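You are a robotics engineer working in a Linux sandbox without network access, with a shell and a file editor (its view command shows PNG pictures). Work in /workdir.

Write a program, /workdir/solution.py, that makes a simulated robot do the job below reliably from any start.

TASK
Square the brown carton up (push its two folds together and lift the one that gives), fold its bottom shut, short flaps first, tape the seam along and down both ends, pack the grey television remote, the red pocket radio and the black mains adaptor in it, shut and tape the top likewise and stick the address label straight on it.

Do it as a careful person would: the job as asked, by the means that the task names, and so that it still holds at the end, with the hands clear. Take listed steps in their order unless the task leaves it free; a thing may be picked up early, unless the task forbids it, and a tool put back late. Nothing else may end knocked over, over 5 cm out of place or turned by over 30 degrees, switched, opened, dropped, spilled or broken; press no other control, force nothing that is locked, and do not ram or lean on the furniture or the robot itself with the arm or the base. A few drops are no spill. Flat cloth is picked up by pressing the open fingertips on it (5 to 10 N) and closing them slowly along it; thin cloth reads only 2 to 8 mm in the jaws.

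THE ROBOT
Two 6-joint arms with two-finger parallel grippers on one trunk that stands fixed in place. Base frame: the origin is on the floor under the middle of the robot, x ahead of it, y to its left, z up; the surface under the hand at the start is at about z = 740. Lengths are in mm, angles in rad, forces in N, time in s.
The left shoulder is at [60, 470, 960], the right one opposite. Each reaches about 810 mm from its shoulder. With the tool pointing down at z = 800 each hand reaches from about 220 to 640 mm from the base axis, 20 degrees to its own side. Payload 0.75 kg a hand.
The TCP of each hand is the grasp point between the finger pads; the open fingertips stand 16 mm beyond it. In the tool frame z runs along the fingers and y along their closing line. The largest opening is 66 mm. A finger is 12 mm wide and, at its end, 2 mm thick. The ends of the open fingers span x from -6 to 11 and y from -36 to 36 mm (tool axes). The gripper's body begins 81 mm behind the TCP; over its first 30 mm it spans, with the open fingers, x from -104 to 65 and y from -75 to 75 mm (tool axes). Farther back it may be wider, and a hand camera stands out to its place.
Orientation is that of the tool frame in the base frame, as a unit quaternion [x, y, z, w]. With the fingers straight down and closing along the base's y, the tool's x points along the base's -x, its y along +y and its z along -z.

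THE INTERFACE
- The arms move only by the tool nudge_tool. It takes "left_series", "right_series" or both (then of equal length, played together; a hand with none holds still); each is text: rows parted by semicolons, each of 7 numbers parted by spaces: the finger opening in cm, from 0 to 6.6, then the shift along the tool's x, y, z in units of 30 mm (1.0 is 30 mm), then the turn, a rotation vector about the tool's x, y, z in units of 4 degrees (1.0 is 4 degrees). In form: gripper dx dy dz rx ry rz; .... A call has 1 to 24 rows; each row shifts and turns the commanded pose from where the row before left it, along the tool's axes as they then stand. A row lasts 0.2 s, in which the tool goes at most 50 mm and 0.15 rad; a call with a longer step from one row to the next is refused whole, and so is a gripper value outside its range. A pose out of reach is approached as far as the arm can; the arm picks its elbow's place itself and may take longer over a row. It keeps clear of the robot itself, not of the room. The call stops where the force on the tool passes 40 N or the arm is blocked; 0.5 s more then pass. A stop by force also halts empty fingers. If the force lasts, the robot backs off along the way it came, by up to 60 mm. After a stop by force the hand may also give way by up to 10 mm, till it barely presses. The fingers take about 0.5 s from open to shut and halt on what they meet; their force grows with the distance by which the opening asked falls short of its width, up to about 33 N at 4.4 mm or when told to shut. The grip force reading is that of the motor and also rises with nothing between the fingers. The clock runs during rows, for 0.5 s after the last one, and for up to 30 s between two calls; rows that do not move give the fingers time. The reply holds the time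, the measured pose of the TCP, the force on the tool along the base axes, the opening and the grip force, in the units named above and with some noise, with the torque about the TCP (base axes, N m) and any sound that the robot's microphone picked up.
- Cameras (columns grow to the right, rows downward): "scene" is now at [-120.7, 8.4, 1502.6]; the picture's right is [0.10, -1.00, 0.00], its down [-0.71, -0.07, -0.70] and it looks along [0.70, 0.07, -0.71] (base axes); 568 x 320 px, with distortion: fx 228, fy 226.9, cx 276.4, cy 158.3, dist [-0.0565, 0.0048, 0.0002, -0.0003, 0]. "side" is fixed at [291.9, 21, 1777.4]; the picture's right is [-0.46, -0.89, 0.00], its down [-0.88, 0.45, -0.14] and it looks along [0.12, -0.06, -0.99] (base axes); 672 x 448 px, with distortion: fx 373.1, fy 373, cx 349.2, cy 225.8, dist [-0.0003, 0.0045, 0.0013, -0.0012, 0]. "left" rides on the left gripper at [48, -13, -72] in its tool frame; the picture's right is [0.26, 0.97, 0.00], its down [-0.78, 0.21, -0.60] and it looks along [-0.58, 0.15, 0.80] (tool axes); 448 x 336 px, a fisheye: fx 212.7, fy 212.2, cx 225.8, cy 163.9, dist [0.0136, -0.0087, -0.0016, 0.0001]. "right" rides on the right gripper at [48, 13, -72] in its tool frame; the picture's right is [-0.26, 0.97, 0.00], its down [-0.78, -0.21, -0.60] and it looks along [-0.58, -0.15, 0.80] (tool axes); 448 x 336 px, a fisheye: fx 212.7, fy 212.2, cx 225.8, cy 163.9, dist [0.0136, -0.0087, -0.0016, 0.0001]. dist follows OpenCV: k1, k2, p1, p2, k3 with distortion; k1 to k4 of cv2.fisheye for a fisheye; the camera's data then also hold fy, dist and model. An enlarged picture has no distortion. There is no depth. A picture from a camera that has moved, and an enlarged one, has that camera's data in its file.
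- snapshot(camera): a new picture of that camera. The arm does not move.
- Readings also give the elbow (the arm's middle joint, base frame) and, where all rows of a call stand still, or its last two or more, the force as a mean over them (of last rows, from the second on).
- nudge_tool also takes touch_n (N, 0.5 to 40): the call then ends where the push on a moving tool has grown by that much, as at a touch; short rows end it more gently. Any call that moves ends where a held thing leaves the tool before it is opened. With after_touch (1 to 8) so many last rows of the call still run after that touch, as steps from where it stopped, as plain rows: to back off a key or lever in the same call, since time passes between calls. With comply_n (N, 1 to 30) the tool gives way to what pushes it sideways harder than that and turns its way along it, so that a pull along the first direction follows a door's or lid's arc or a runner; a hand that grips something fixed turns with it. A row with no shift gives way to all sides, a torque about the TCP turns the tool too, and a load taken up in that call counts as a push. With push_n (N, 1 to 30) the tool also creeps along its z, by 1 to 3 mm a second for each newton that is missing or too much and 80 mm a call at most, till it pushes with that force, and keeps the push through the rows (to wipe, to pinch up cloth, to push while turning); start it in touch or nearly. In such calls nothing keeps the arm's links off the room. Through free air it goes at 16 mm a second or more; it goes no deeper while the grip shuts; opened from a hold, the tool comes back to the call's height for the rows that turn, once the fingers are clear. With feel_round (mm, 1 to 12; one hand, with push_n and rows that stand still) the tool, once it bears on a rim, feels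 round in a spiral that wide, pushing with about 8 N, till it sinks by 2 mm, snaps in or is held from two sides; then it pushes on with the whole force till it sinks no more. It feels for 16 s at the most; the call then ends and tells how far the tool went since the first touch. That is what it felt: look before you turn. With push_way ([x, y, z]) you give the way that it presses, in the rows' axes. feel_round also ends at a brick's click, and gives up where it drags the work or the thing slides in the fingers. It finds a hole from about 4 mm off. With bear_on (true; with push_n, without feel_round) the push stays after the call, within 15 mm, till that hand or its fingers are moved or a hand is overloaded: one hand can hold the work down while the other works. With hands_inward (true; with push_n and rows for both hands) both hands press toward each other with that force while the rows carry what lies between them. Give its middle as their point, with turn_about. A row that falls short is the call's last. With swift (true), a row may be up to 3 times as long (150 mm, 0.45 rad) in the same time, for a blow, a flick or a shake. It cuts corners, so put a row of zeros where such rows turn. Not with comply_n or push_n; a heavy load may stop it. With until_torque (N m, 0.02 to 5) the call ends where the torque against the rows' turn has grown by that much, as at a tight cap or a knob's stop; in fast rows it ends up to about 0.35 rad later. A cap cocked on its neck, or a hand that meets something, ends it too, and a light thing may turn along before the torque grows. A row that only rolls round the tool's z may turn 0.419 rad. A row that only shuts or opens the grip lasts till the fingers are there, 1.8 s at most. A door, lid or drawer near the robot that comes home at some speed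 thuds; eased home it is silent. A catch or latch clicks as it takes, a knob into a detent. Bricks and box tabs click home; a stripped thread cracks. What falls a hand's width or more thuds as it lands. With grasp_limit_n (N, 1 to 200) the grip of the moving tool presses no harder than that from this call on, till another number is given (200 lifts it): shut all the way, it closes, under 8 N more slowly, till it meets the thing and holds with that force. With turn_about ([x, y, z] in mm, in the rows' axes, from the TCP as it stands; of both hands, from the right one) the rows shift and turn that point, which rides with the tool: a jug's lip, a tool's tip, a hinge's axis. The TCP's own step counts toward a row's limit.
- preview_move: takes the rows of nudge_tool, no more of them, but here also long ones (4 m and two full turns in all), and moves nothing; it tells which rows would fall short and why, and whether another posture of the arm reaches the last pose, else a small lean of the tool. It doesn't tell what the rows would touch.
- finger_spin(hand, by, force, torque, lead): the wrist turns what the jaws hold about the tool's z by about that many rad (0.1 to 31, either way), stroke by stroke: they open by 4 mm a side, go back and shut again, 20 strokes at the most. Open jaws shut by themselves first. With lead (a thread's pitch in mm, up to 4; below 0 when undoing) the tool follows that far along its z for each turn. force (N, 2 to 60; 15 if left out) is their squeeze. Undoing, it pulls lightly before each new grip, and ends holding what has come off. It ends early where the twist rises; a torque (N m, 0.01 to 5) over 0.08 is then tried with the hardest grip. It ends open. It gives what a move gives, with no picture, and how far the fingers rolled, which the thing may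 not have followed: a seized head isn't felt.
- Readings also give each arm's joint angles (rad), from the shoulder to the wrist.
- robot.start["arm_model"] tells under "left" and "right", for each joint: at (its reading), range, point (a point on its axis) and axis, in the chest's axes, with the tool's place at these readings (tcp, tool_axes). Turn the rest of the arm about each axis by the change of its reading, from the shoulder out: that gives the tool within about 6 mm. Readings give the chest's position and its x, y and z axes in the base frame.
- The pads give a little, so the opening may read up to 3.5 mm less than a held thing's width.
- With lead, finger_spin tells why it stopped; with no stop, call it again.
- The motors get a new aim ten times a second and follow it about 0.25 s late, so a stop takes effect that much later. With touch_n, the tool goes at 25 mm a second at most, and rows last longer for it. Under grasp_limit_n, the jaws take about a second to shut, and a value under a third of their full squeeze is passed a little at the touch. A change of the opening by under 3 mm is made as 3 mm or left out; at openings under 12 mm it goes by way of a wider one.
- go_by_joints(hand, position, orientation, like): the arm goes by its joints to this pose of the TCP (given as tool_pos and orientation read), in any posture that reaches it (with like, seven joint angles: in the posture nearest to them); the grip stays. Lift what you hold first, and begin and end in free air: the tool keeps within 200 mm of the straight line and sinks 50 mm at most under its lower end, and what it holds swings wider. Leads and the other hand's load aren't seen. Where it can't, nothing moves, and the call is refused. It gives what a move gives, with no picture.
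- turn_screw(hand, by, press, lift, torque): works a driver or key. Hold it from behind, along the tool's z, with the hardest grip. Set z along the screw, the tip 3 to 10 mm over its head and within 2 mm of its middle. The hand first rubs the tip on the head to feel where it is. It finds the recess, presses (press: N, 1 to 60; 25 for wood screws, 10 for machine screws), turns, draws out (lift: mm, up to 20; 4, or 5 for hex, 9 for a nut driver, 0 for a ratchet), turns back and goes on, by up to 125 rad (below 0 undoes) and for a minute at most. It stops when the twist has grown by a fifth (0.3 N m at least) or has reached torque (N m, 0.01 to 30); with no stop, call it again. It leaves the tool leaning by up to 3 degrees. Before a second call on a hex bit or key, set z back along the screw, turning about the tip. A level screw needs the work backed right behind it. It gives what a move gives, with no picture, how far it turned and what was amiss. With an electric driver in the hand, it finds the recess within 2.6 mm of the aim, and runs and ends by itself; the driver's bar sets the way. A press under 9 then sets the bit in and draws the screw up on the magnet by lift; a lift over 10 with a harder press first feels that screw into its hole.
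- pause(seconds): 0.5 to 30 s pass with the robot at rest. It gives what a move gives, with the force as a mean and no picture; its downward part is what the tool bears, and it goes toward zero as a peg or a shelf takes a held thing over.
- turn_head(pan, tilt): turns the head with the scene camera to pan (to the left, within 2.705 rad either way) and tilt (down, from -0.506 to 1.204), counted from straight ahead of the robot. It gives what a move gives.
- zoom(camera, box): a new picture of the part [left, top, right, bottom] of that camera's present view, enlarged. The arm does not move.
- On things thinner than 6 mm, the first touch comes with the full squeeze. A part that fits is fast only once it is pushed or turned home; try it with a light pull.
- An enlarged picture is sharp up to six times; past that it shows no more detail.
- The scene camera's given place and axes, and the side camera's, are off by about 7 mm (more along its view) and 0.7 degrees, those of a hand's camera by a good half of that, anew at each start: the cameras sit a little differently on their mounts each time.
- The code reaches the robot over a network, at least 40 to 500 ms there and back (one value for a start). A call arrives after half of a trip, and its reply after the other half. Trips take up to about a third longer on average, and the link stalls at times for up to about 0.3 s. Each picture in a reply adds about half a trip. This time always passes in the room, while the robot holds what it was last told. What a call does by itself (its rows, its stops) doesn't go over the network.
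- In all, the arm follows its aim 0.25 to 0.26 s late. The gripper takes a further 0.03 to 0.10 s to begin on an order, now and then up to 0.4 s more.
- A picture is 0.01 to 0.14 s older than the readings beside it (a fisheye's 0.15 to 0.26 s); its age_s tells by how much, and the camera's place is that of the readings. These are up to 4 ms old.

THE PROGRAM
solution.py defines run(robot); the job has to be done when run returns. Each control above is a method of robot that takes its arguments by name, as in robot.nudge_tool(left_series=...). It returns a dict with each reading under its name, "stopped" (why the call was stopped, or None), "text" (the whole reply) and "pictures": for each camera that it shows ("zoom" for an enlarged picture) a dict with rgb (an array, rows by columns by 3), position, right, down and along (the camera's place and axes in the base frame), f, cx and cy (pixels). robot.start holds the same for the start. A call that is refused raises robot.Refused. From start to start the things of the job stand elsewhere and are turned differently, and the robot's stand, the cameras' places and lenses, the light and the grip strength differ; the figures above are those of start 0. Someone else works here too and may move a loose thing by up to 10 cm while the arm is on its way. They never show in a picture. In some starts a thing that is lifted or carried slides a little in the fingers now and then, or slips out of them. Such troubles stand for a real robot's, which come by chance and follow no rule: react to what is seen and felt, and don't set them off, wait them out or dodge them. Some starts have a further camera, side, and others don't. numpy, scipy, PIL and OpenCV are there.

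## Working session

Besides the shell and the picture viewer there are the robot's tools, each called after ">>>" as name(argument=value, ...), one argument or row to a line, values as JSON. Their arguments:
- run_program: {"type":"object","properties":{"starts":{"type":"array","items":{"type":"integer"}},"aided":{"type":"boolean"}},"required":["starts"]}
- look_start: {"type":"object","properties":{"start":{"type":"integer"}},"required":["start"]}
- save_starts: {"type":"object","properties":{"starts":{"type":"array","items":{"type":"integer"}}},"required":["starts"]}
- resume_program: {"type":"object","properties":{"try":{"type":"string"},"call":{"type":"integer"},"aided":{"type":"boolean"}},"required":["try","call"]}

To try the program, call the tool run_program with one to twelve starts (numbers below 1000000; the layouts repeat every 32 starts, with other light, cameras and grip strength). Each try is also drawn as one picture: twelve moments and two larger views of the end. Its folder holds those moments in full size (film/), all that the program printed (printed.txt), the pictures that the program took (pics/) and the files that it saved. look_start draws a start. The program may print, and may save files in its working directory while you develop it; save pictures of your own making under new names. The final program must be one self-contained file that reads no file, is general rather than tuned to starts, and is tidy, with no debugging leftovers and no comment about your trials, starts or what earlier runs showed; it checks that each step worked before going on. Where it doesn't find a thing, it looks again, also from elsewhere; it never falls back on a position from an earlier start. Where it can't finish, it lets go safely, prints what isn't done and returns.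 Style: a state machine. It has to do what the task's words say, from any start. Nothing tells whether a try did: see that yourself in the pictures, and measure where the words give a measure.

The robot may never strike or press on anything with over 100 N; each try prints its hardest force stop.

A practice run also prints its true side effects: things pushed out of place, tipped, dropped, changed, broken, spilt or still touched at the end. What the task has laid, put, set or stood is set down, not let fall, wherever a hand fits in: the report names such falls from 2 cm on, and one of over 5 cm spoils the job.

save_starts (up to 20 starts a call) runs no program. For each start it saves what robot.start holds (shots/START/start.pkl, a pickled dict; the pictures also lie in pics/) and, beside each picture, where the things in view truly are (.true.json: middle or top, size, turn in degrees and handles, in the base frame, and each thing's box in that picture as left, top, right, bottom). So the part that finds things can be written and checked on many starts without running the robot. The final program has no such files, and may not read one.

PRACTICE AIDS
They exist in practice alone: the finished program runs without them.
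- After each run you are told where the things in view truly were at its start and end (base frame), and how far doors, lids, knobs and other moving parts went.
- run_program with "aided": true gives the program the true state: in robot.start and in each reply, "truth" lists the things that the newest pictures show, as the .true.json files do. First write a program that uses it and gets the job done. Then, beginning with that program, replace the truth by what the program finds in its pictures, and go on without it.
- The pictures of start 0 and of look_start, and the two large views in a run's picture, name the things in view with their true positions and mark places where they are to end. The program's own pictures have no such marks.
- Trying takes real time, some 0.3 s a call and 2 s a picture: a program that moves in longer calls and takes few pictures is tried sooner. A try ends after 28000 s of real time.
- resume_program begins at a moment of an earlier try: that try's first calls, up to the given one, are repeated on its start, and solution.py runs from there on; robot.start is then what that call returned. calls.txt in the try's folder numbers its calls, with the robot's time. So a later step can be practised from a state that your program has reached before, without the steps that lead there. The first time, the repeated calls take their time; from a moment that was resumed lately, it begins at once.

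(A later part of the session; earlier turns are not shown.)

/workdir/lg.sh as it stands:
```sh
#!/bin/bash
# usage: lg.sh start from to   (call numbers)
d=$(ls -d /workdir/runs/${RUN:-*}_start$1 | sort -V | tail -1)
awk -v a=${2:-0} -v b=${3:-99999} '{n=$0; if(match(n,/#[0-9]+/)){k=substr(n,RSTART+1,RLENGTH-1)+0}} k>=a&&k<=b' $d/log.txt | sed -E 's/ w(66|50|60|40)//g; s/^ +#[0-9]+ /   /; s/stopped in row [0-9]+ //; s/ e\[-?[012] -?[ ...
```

```bash
cd /workdir; ./lg.sh 13 203 | sed 's/ sq92//; s/ bt-2[0-9]//; s/ F\[[^]]*\]//g; s/ in\[387 -178 748\] y-13//; s/ ft-14//' | grep -v 'pick:40[0156]'
```

```text
#208 pick:402 |L[396 113 862] ||
#211 pick:407 |L[396 113 783]
#212 pick:407 |L[397 111 785]
#213 pick:408 |L[397 110 751] e[0 -1 4]
#214 pick:411 |L[397 111 750] e[0 -1 3] w43 || rem[367 114 750] y3
#215 pick:412 |L[396 111 783] w43 || rem[365 115 783] y3
#216 pass_on:423 |L[432 -13 783] w43 || rem[404 -9 783] y1
#217 pass_on:424 |L[435 -12 752] w43 || rem[406 -7 751] y1
#218 pass_on:425 |L[436 -13 749] || rem[406 -8 750] y1
#219 pass_on:426 |L[439 5 878] ||
#220 pass_on:427 |L[330 402 1059] e[1 0 4] ||
== pack call 221 t 370
#226 pick:402 |R[408 10 860] ||
#229 pick:407 |R[405 -8 785] || in[387 -179 748] y-13 ft-12
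#230 pick:408 |R[405 -9 749]
#231 pick:411 |R[407 -8 750] e[1 -0 3] w43 || in[387 -179 748] y-13 ft-12 rem[407 -8 750] y1
#232 pick:412 |R[409 11 785] w43 || in[387 -179 748] y-13 ft-12 rem[409 12 785] y1
#233 stow:436 |R[392 -157 945] w43 || in[387 -179 748] y-13 ft-12 rem[391 -155 947] y-13
#234 stow:438 |R[392 -143 781] e[-3 0 -1] w43 || rem[392 -143 782] y-13 ada[435 -221 762] y-13
#235 stow:439 |R[394 -144 761] w43 || in[386 -175 748] y-15 rem[394 -143 762] y-13 ada[434 -219 762] y-15
#236 stow:440 |R[395 -144 760] w56 || in[386 -175 748] y-15 rem[394 -142 757] y-13
#237 stow:441 |R[388 -157 944] e[-4 0 -3] w56 || in[386 -175 748] y-15 rem[395 -142 757] y-13
#238 stow:442 |R[328 -536 1056] || in[386 -175 748] y-15
== pack call 239 t 398
#243 pick:402 |R[333 55 858] e[-3 -3 -2] || in[386 -175 748] y-15
#246 pick:407 |R[336 57 782] e[0 -1 -3]
#247 pick:407 |R[335 59 786]
#248 pick:408 |R[336 57 745]
#249 pick:411 |R[337 57 745] w55 || in[386 -175 748] y-15 rad[321 57 754] y1
#250 pick:412 |R[337 58 780] e[1 -1 -5] w55 || in[386 -175 748] y-15 rad[320 58 789] y2
#251 stow:436 |R[368 -190 942] e[-1 0 -5] w55 || in[386 -175 748] y-15 rad[352 -180 951] y-15
#252 stow:438 |R[351 -198 781] e[-3 2 -1] w55 || in[386 -175 748] y-15 rad[336 -189 791] y-15
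#253 stow:439 |R[354 -198 762] e[1 1 4] w55 || in[386 -175 748] y-15 rad[339 -190 771] y-15
#254 stow:440 |R[355 -199 762] e[1 0 5] w65 || in[386 -175 748] y-15 rem[397 -138 757] y-13 rad[339 -191 761] y-15
#255 stow:441 |R[366 -189 944] e[-2 1 -3] || in[386 -175 748] y-15 rem[398 -137 757] y-13 rad[338 -193 761] y-15
#256 stow:442 |R[325 -539 1054] e[-4 0 -0] || in[386 -175 748] y-15
== pack call 257 t 427
== fold_short call 258 t 427
#260 crease_short:119 |R[281 -137 929] || in[386 -175 748] y-15
#261 crease_short:120 |R[280 -141 884] e[-0 -3 1]
#262 crease_short:121 |R[278 -140 884] w2 || in[389 -174 748] y-15
#263 crease_short:122 |R[301 -144 880] w2 || in[394 -172 748] y-13 lt24
#264 crease_short:123 |R[321 -149 865] w2 || in[394 -171 748] y-13 lt50
#265 crease_short:124 |R[328 -151 857] w25 || in[396 -171 748] y-13 lt49
#266 crease_short:125 |R[342 -154 846] w46 || in[396 -171 748] y-13 lt59
#267 crease_short:126 |R[347 -156 852] w45 || in[396 -171 748] y-13 lt66
#268 crease_short:127 |R[351 -157 823] e[4 -0 1] w45 || in[396 -171 748] y-13 lt101
#269 crease_short:128 |R[290 -141 912] w52 || in[389 -171 748] y-13 lt51
#270 crease_short:129 |R[290 -139 844] e[-2 2 3] w52 || in[389 -171 748] y-13 lt74
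#271 crease_short:131 |R[293 -142 811] w52 || in[389 -171 748] y-13 lt116
#272 crease_short:132 |R[293 -142 810] w33 || in[391 -172 748] y-13 lt125
#274 crease_short:134 |R[294 -143 809] w44 || in[392 -172 748] y-13 lt123
#275 crease_short:135 |R[294 -144 930] w44 || in[388 -172 748] y-12 lt73
#276 fold_short:97 |R[325 -540 1053] e[-4 -1 -2] || in[388 -172 748] y-12 lt73
#278 crease_short:119 |R[495 -177 929] e[-4 2 -2] || in[388 -172 748] y-12 lt73
#279 crease_short:120 |R[502 -178 884]
#280 crease_short:121 |R[501 -178 883] w2 || in[391 -174 748] y-11 lt73 rt-2
#281 crease_short:122 |R[481 -177 880] w2 || in[392 -176 748] y-12 lt73 rt23
#282 crease_short:123 |R[462 -170 865] w3 || in[393 -175 748] y-13 lt73 rt49
#283 crease_short:124 |R[455 -168 860] e[3 1 5] w25 || in[391 -174 748] y-13 lt73 rt48
#284 crease_short:125 |R[438 -166 848] w45 || in[391 -175 748] y-13 lt73 rt58
#285 crease_short:126 |R[432 -163 850] w45 || in[390 -175 748] y-13 lt73 rt70
#286 crease_short:127 |R[430 -162 822] e[-3 2 -1] w44 || in[390 -175 748] y-13 lt73 rt104
#287 crease_short:128 |R[487 -179 908] e[-3 -2 -3] w52 || in[393 -175 748] y-13 lt73 rt52
#288 crease_short:129 |R[487 -176 842] w52 || in[393 -175 748] y-13 lt73 rt78
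#289 crease_short:131 |R[489 -176 815] e[2 1 4] w51 || in[393 -175 748] y-13 lt73 rt115
#290 crease_short:132 |R[490 -176 815] e[4 0 4] w34 || in[396 -176 748] y-13 lt73 rt120
#292 crease_short:134 |R[488 -176 814] e[2 0 3] w44 || in[395 -176 748] y-13 lt73 rt117
#293 crease_short:135 |R[482 -175 926] e[-4 0 -5] w44 || in[394 -176 748] y-13 lt72 rt70
#294 fold_short:97 |R[327 -536 1054] e[-2 3 -1] || in[394 -176 748] y-13 lt72 rt70
== fold_long call 295 t 492
#297 fold_long:161 |L[434 -20 925] |R[359 -316 924] e[-3 1 -1] || in[394 -176 748] y-13 lt72 rt70
#299 fold_long:162 |L[428 -35 873] e[-3 1 -2] |R[363 -300 876] e[-3 -0 1]
#301 fold_long:164 |L[427 -61 887] |R[371 -275 885] || in[395 -173 748] y-13 bt-17 lt72 rt70
#303 fold_long:164 |L[425 -75 890] e[3 3 -1] |R[374 -261 889] || in[397 -168 748] y-13 bt-7 ft-3 lt72 rt70
#305 fold_long:164 |L[428 -87 889] e[11 10 1] w59 |R[380 -246 885] e[1 -7 -3] || in[403 -170 748] y-14 sq90 bt8 ft7 lt73 rt70
   STOP (left hand): the force on the tool passed its limit at 40 N (the readings
#307 fold_long:164 |L[436 -86 887] |R[384 -247 883] || in[411 -171 748] y-14 sq90 bt8 ft7 lt73 rt70
   STOP (left hand): the force on the tool passed its limit at 40 N (the readings
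#309 fold_long:164 |L[448 -86 885] |R[386 -247 870] || in[422 -172 748] y-15 sq90 bt8 ft7 lt73 rt70
   STOP (left hand): the force on the tool passed its limit at 40 N (the readings
#311 fold_long:164 |L[457 -85 881] |R[389 -249 859] || in[432 -173 748] y-15 sq90 bt6 ft7 lt73 rt70
   STOP (left hand): the force on the tool passed its limit at 40 N (the readings
#313 fold_long:165 |L[465 -85 876] |R[395 -249 848] || in[440 -173 748] y-16 sq90 bt6 ft7 lt73 rt70
   STOP (left hand): the arm was blocked (hand on something outside); the comman
#315 fold_long:166 |L[452 -89 872] || C[452 -104 787] y-15 sq90 bt6 ft7 lt73 rt70
   STOP (left hand): the force on the tool passed its limit at 40 N (the reading
#317 fold_long:167 |L[446 -92 871] || C[447 -108 787] y-14 sq90 bt5 ft7 lt73 rt70
#319 fold_long:168 |L[447 -89 872] e[1 3 1] || C[447 -106 787] y-13 sq90 ft6 lt73 rt70
#321 fold_long:169 |R[389 -300 910] e[3 -11 2]
#323 fold_long:170 |R[329 -548 1061] e[-1 -9 6] || C[447 -106 787] y-13 sq90 ft5 lt73 rt70
== take_gun call 325 t 525
#327 take_gun:188 |R[402 -550 849] e[7 -13 11] || C[447 -105 787] y-13 sq90 ft5 lt73 rt70
#328 take_gun:189 |R[408 -551 788] e[12 -13 10]
#329 take_gun:190 |R[394 -540 747] e[-1 -3 -1] || C[446 -105 787] y-13 sq90 ft5 lt73 rt70
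#330 take_gun:191 gun[2 5 2] a1 T-0.02 d17 |R[394 -539 746] w22
#331 take_gun:192 gun[-1 4 -7] a-0 T0.25 d-26 |R[470 -429 968] e[4 -8 1] w22
#332 take_gun:193 gun[-2 4 -7] a0 T0.12 d-15 |R[467 -428 1190] e[1 -7 2] w22
== tape call 333 t 540
#335 tape:233 gun[-2 3 -7] a-0 T0.18 d-26 |R[153 -11 -38] e[-1 -3 4] w22
#337 tape:234 gun[-2 4 -7] a0 T0.12 d-21 |R[133 -2 -58] e[0 -1 -10] w22
#339 tape:235 gun[-2 6 -8] a1 T-0.38 d12 |R[111 -5 -60] e[4 -7 -9] w22
#341 tape:235 gun[-1 10 -8] a2 T-0.60 d29 |R[108 -6 -59] e[6 -10 -7] w22
#343 tape:235 gun[-0 11 -8] a2 T-0.67 d31 |R[106 -6 -59] e[7 -11 -6] w22
#345 tape:236 gun[1 14 -9] a3 T-0.88 d57 |R[103 -7 -32] e[4 -9 -9] w22
#347 tape:239 gun[1 15 -9] a3 T-0.88 d49 |R[101 -8 -10] e[3 -8 -14] w22
#349 tape:239 gun[2 17 -9] a4 T-0.82 d48 |R[100 -7 -5] e[3 -7 -12] w22
#351 tape:239 gun[1 16 -9] a4 T-0.87 d51 |R[100 -6 -4] e[3 -6 -14] w22
#353 tape:239 gun[1 15 -9] a3 T-0.29 d24 |R[96 -5 7] e[2 -5 -8] w22
#355 tape:239 gun[1 15 -9] a3 T-0.09 d2 |R[90 -4 11] e[1 -4 -10] w22
#357 tape:247 gun[0 10 -8] a2 T0.01 d-9 |R[93 0 9] e[2 -6 10] w22 || C[446 -105 787] y-13 sq90 ft5 lt73 rt71
#359 tape:247 gun[-1 6 -8] a0 T0.32 d-20 |R[94 0 7] e[3 -10 17] w22 || C[446 -104 787] y-13 sq90 ft5 lt73 rt81
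#361 tape:247 gun[-3 -5 -5] a-2 T0.75 d-49 |R[82 0 -6] e[0 -3 3] w22 || C[446 -104 787] y-13 sq90 ft5 lt73 rt112
Traceback (most recent call last):  File "/workdir/src/e_job.py", line 248, in tapejob.Trouble: the roller is not on the lid
```

```bash
cd /workdir; wc -l src/*.py dev.py dry.py lib.py util.py; cat src/a_base.py
```

```text
  334 src/a_base.py
   45 src/b_things.py
  446 src/e_job.py
  117 dev.py
   44 dry.py
  234 lib.py
   58 util.py
 1278 total
"""Squares, folds, tapes, packs, closes and labels a carton with two arms. Lengths in mm, base frame."""
import itertools

import cv2
import numpy as np
from scipy.spatial.transform import Rotation

# ---------------------------------------------------------------- geometry

DEG = np.pi / 180
X, Y, Z = np.eye(3)
TABLE = 740.0
HANDS = ('left', 'right')


class Trouble(Exception):
    """A step did not work out."""


def require(fact, complaint):
    if not fact:
        raise Trouble(complaint)


def unit(v):
    return np.asarray(v, float) / np.linalg.norm(v)


def sind(a):
    return np.sin(a * DEG)


def cosd(a):
    return np.cos(a * DEG)


def rot(axis, degrees):
    return Rotation.from_rotvec(unit(axis) * degrees * DEG).as_matrix()


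def heading(degrees):
    return np.array([cosd(degrees), sind(degrees), 0.0])


def azimuth(v):
    return np.arctan2(v[1], v[0]) / DEG


def wrap(a, period=360):
    return (a + period / 2) % period - period / 2


def at_height(p, z):
    return np.array([p[0], p[1], z], float)


def frame(z, y):
    """Tool axes with the fingers along z, closing as nearly as possible along y."""
    z = unit(z)
    y = unit(y - z * (y @ z))
    return np.stack([np.cross(y, z), y, z], 1)


def leaning(towards, tilt, closing):
    """Tool axes with the fingers down, their tips leading by tilt degrees in a level direction."""
    return frame(-Z * cosd(tilt) + towards * sind(tilt), closing)


def by_tip(tip, axes):
    """The tool pose that puts the fingertips' end at a point."""
    return tip - 16 * axes[:, 2], axes


# ---------------------------------------------------------------- kinematics

UPPER, FORE, TOOL, BEND = 305.9, 300.0, 200.0, 0.1974
LIMITS = np.array([[-3.05, 3.05], [-1.81, 1.22], [0.035, 3.10], [-3.05, 3.05], [-1.83, 2.19], [-3.05, 3.05]])
SHOULDER = {'left': np.array([60.0, 470, 960]), 'right': np.array([60.0, -470, 960])}
SENSE = {'left': np.array([-1.0, 1, 1, -1, 1, -1]), 'right': np.ones(6)}
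STIFFNESS = np.array([250.0, 250, 300, 150, 150, 150])
FLANGE = np.array([[0.0, 0, 1], [0, 1, 0], [-1, 0, 0]])
PARK = {'left': np.array([0.25, -0.3, 1.85, 0, 1.55, 0.25]), 'right': np.array([-0.25, -0.3, 1.85, 0, 1.55, -0.25])}


def rx(a):
    c, s = np.cos(a), np.sin(a)
    return np.array([[1, 0, 0], [0, c, -s], [0, s, c]])


def ry(a):
    c, s = np.cos(a), np.sin(a)
    return np.array([[c, 0, s], [0, 1, 0], [-s, 0, c]])


def rz(a):
    c, s = np.cos(a), np.sin(a)
    return np.array([[c, -s, 0], [s, c, 0], [0, 0, 1]])


def links(hand, q):
    """Elbow, wrist, tool point and tool axes at these joint angles."""
    q = q * SENSE[hand]
    waist = rz(q[0])
    elbow = SHOULDER[hand] + waist @ ry(q[1] + BEND) @ Z * UPPER
    fore = waist @ ry(q[1] + q[2] - np.pi / 2)
    wrist = elbow + fore @ X * FORE
    axes = fore @ rx(q[3]) @ ry(q[4]) @ rx(q[5]) @ FLANGE
    return elbow, wrist, wrist + axes[:, 2] * TOOL, axes


def forward(hand, q):
    return links(hand, q)[2:]


def postures(hand, p, axes, spare=2.0):
    """All joint angles that reach a tool pose with some stretch to spare."""
    w = p - axes[:, 2] * TOOL - SHOULDER[hand]
    d = np.linalg.norm(w)
    if not 40 < d < UPPER + FORE - spare:
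        return []
    q0 = np.arctan2(w[1], w[0])
    q1 = np.arctan2(np.hypot(w[0], w[1]), w[2]) - np.arccos((UPPER**2 + d * d - FORE**2) / (2 * UPPER * d)) - BEND
    q2 = np.pi - np.arccos((UPPER**2 + FORE**2 - d * d) / (2 * UPPER * FORE)) + BEND
    m = (rz(q0) @ ry(q1 + q2 - np.pi / 2)).T @ axes @ FLANGE.T
    found = [np.array([q0, q1, q2, np.arctan2(s * m[1, 0], -s * m[2, 0]), s * np.arccos(np.clip(m[0, 0], -1, 1)),
                       np.arctan2(s * m[0, 1], s * m[0, 2])]) * SENSE[hand] for s in (1, -1)]
    return [q for q in found if np.all(q > LIMITS[:, 0]) and np.all(q < LIMITS[:, 1])]


def solve(hand, p, axes, near=None):
    found = postures(hand, p, axes)
    if not found:
        raise Trouble('the %s hand does not reach %s' % (hand, np.round(p)))
    return min(found, key=lambda q: abs(q[3]) - 0.8 * np.sign(q[4]) if near is None else abs(q - near).sum())


def straight(hand, q, goals, speed=150, spin=40):
    """Joint angles, one set a row, along straight lines through the goal poses."""
    p, axes = forward(hand, q)
    path = []
    for goal, goal_axes in goals:
        turn = Rotation.from_matrix(axes.T @ goal_axes).as_rotvec()
        rows = max(1, int(np.ceil(5 * max(np.linalg.norm(goal - p) / speed, np.linalg.norm(turn) / DEG / spin) - 1e-6)))
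        for k in np.arange(1, rows + 1) / rows:
            step = solve(hand, p + (goal - p) * k, axes @ Rotation.from_rotvec(turn * k).as_matrix(), q)
            if abs(step - q).max() > 1.3:
                raise Trouble('the %s wrist cannot follow to %s' % (hand, np.round(goal)))
            q = step
            path.append(q)
        p, axes = goal, goal_axes
    return path


def swing(start, end):
    rows = max(2, int(np.ceil((abs(end - start) / [0.09, 0.09, 0.11, 0.15, 0.13, 0.15]).max())))
    return [start + (end - start) * k / rows for k in range(1, rows + 1)]


def lead(hand, q, way):
    """How far the motors' aim must be ahead of joints that turn this way, against friction and the arm's weight."""
    elbow, wrist, p = [(v - SHOULDER[hand])[:2] / 1000 for v in links(hand, q)[:3]]
    load = (0.5 * elbow + 0.9 * wrist + 0.6 * p) @ unit(wrist)
    friction = np.array([3.0, 10 + 9 * load, 8.0, 4.5, 4.0, 4.0])
    return (friction * way + [0, -5.6 - 22.3 * load, -3.7, 0, 0, 0]) / 1000


def tip_of(pose):
    return pose[0] + 16 * pose[1][:, 2]


# ---------------------------------------------------------------- arms

class Arms:
    """Moves the arms in true coordinates, given the joints' offsets.

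    aim is where a hand is meant to be and sent is what its motors were told. The two differ by the offsets, by the
    lead against friction and by a bias, which makes up for the error that is left or presses on something.
    """

    def __init__(self, robot):
        self.robot = robot
        self.reply = robot.start
        self.offset = {h: np.zeros(6) for h in HANDS}
        self.opening = dict.fromkeys(HANDS, 66.0)
        self.sent, self.aim, self.way, self.bias = {}, {}, {}, {}
        self.adrift = set(HANDS)
        self.sounds = ''
        for h in HANDS:
            self.halted(h)

    def halted(self, hand):
        """After a stop the motors aim at where the hand is."""
        self.sent[hand], self.aim[hand] = self.read(hand), self.joints(hand)
        self.way[hand], self.bias[hand] = np.zeros(6), np.zeros(6)

    def call(self, control, **arguments):
        try:
            reply = getattr(self.robot, control)(**arguments)
        except self.robot.Refused as refusal:
            raise Trouble('%s was refused: %s' % (control, refusal))
        if 'left_tool_pos' in reply:
            self.reply = reply
        self.sounds += ''.join(line for line in reply['text'].splitlines() if line.startswith('heard'))
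        return reply

    def heard(self, sound):
        """Whether this was heard since the last time of asking."""
        sounds, self.sounds = self.sounds, ''
        return sound in sounds

    def read(self, hand):
        return np.delete(np.array(self.reply[hand + '_joint angles'], float), 2)

    def joints(self, hand):
        return self.read(hand) + self.offset[hand]

    def pose(self, hand):
        return forward(hand, self.joints(hand))

    def tip(self, hand):
        return tip_of(self.pose(hand))

    def target(self, hand):
        return forward(hand, self.aim[hand])

    def width(self, hand):
        return self.reply[hand + '_width']

    def play(self, paths, grips=None, steady=False, bias=None):
        """Runs joint paths together. The bias fades to the given one, or to none, unless steady. False after a stop."""
        rows = max(map(len, paths.values()))
        told = {}
        for h, path in paths.items():
            final = self.bias[h] if steady else (bias or {}).get(h, np.zeros(6))
            told[h] = [self.sent[h]]
            for i in range(rows):
                q = path[min(i, len(path) - 1)]
                self.way[h] = np.clip(self.way[h] + (q - self.aim[h]) / 0.004, -1, 1)
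                self.aim[h] = q
                fade = min(1, (i + 1) / min(rows, 3))
                told[h].append(q - self.offset[h] + lead(h, q, self.way[h]) + self.bias[h] + (final - self.bias[h]) * fade)
            self.bias[h] = final
        self.opening.update(grips or {})
        steps = []
        for i in range(rows):
            parts = 1
            for h, q in told.items():
                (p0, a0), (p1, a1) = forward(h, q[i]), forward(h, q[i + 1])
                parts = max(parts, int(np.ceil(max(np.linalg.norm(p1 - p0) / 47, abs(q[i + 1] - q[i]).max() / 0.2,
                                                   Rotation.from_matrix(a0.T @ a1).magnitude() / 0.145))))
            steps += [{h: q[i] + (q[i + 1] - q[i]) * k / parts for h, q in told.items()} for k in range(1, parts + 1)]
        for first in range(0, len(steps), 24):
            batch = steps[first:first + 24]
            series = {h + '_series': self.series(h, [step[h] for step in batch]) for h in paths}
            if self.call('nudge_tool', **series)['stopped']:
                for h in paths:
                    self.halted(h)
                return False
            self.sent.update(batch[-1])
        return True

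    def series(self, hand, path):
        p, axes = forward(hand, self.sent[hand])
        rows = []
        for q in path:
            p1, axes1 = forward(hand, q)
            step = np.r_[axes.T @ (p1 - p) / 30, Rotation.from_matrix(axes.T @ axes1).as_rotvec() / DEG / 4]
            rows.append('%.2f ' % (self.opening[hand] / 10) + ' '.join('%.5f' % v for v in step))
            p, axes = p1, axes1
        return ';'.join(rows)

    def move(self, goals, grips=None, speed=150, spin=35, **options):
        """Straight lines through {hand: poses}. Lists of equal length keep in step."""
        legs = {h: [] for h in goals}
        for i in range(max(map(len, goals.values()))):
            leg = {h: straight(h, legs[h][-1] if legs[h] else self.aim[h], [g[min(i, len(g) - 1)]], speed, spin)
                   for h, g in goals.items()}
            rows = max(map(len, leg.values()))
            for h, path in leg.items():
                known = np.array([legs[h][-1] if legs[h] else self.aim[h]] + path)
                when = np.arange(1, rows + 1) / rows * len(path)
                legs[h] += list(np.stack([np.interp(when, np.arange(len(known)), column) for column in known.T], 1))
        return self.play(legs, grips, **options)

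    def go(self, hand, *goals, grip=None, **options):
        return self.move({hand: goals}, None if grip is None else {hand: grip}, **options)

    def shift(self, hand, by, **options):
        p, axes = self.target(hand)
        return self.go(hand, (p + by, axes), **options)

    def fly(self, goals, grips=None):
        """Joint moves through free air to {hand: pose}."""
        return self.play({h: swing(self.aim[h], solve(h, *pose)) for h, pose in goals.items()}, grips)

    def creep(self, goals, grips=None, speed=60):
        """Goes from where the hands really are through {hand: poses}, so that the error so far is made up for."""
        for h in goals:
            self.aim[h] = self.joints(h)
            self.bias[h] = self.sent[h] - self.read(h) - lead(h, self.aim[h], self.way[h])
        return self.move(goals, grips, speed=speed, steady=True)

    def settle(self, *hands, within=2.0, tries=2):
        wanted = {h: self.target(h) for h in hands}
        for _ in range(tries):
            off = {h: [pose] for h, pose in wanted.items() if np.linalg.norm(self.pose(h)[0] - pose[0]) > within}
            if not off or not self.creep(off):
                return

    def press(self, forces):
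        """Leans on what the fingertips touch with about {hand: force in N}, for as long as the moves are steady."""
        bias = {}
        for h, force in forces.items():
            q = self.aim[h] = self.joints(h)
            torque = np.array([(tip_of(forward(h, q + step)) - self.tip(h)) @ force for step in np.eye(6) / 1000])
            self.way[h] = np.clip(self.way[h] + torque, -1, 1)
            bias[h] = torque / STIFFNESS
        return self.play({h: [self.aim[h]] * 3 for h in forces}, bias=bias)

    def grip(self, hand, opening, rows=3):
        return self.play({hand: [self.aim[hand]] * rows}, {hand: opening}, steady=True)

    def park(self, *hands):
        """Swings open hands out of the way. The first time, a move to a given pose makes the motors' aim known."""
        hands = hands or HANDS
        self.play({h: swing(self.aim[h], PARK[h]) for h in hands}, dict.fromkeys(hands, 66))
        for h in self.adrift.intersection(hands):
            sent = PARK[h] - self.offset[h]
            p, axes = forward(h, sent)
            self.call('go_by_joints', hand=h, position=p.tolist(), orientation=Rotation.from_matrix(axes).as_quat().tolist(),
                      like=np.insert(sent, 2, 0).tolist())
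            self.halted(h)
            self.sent[h], self.aim[h] = sent, PARK[h]
            self.adrift.remove(h)
```

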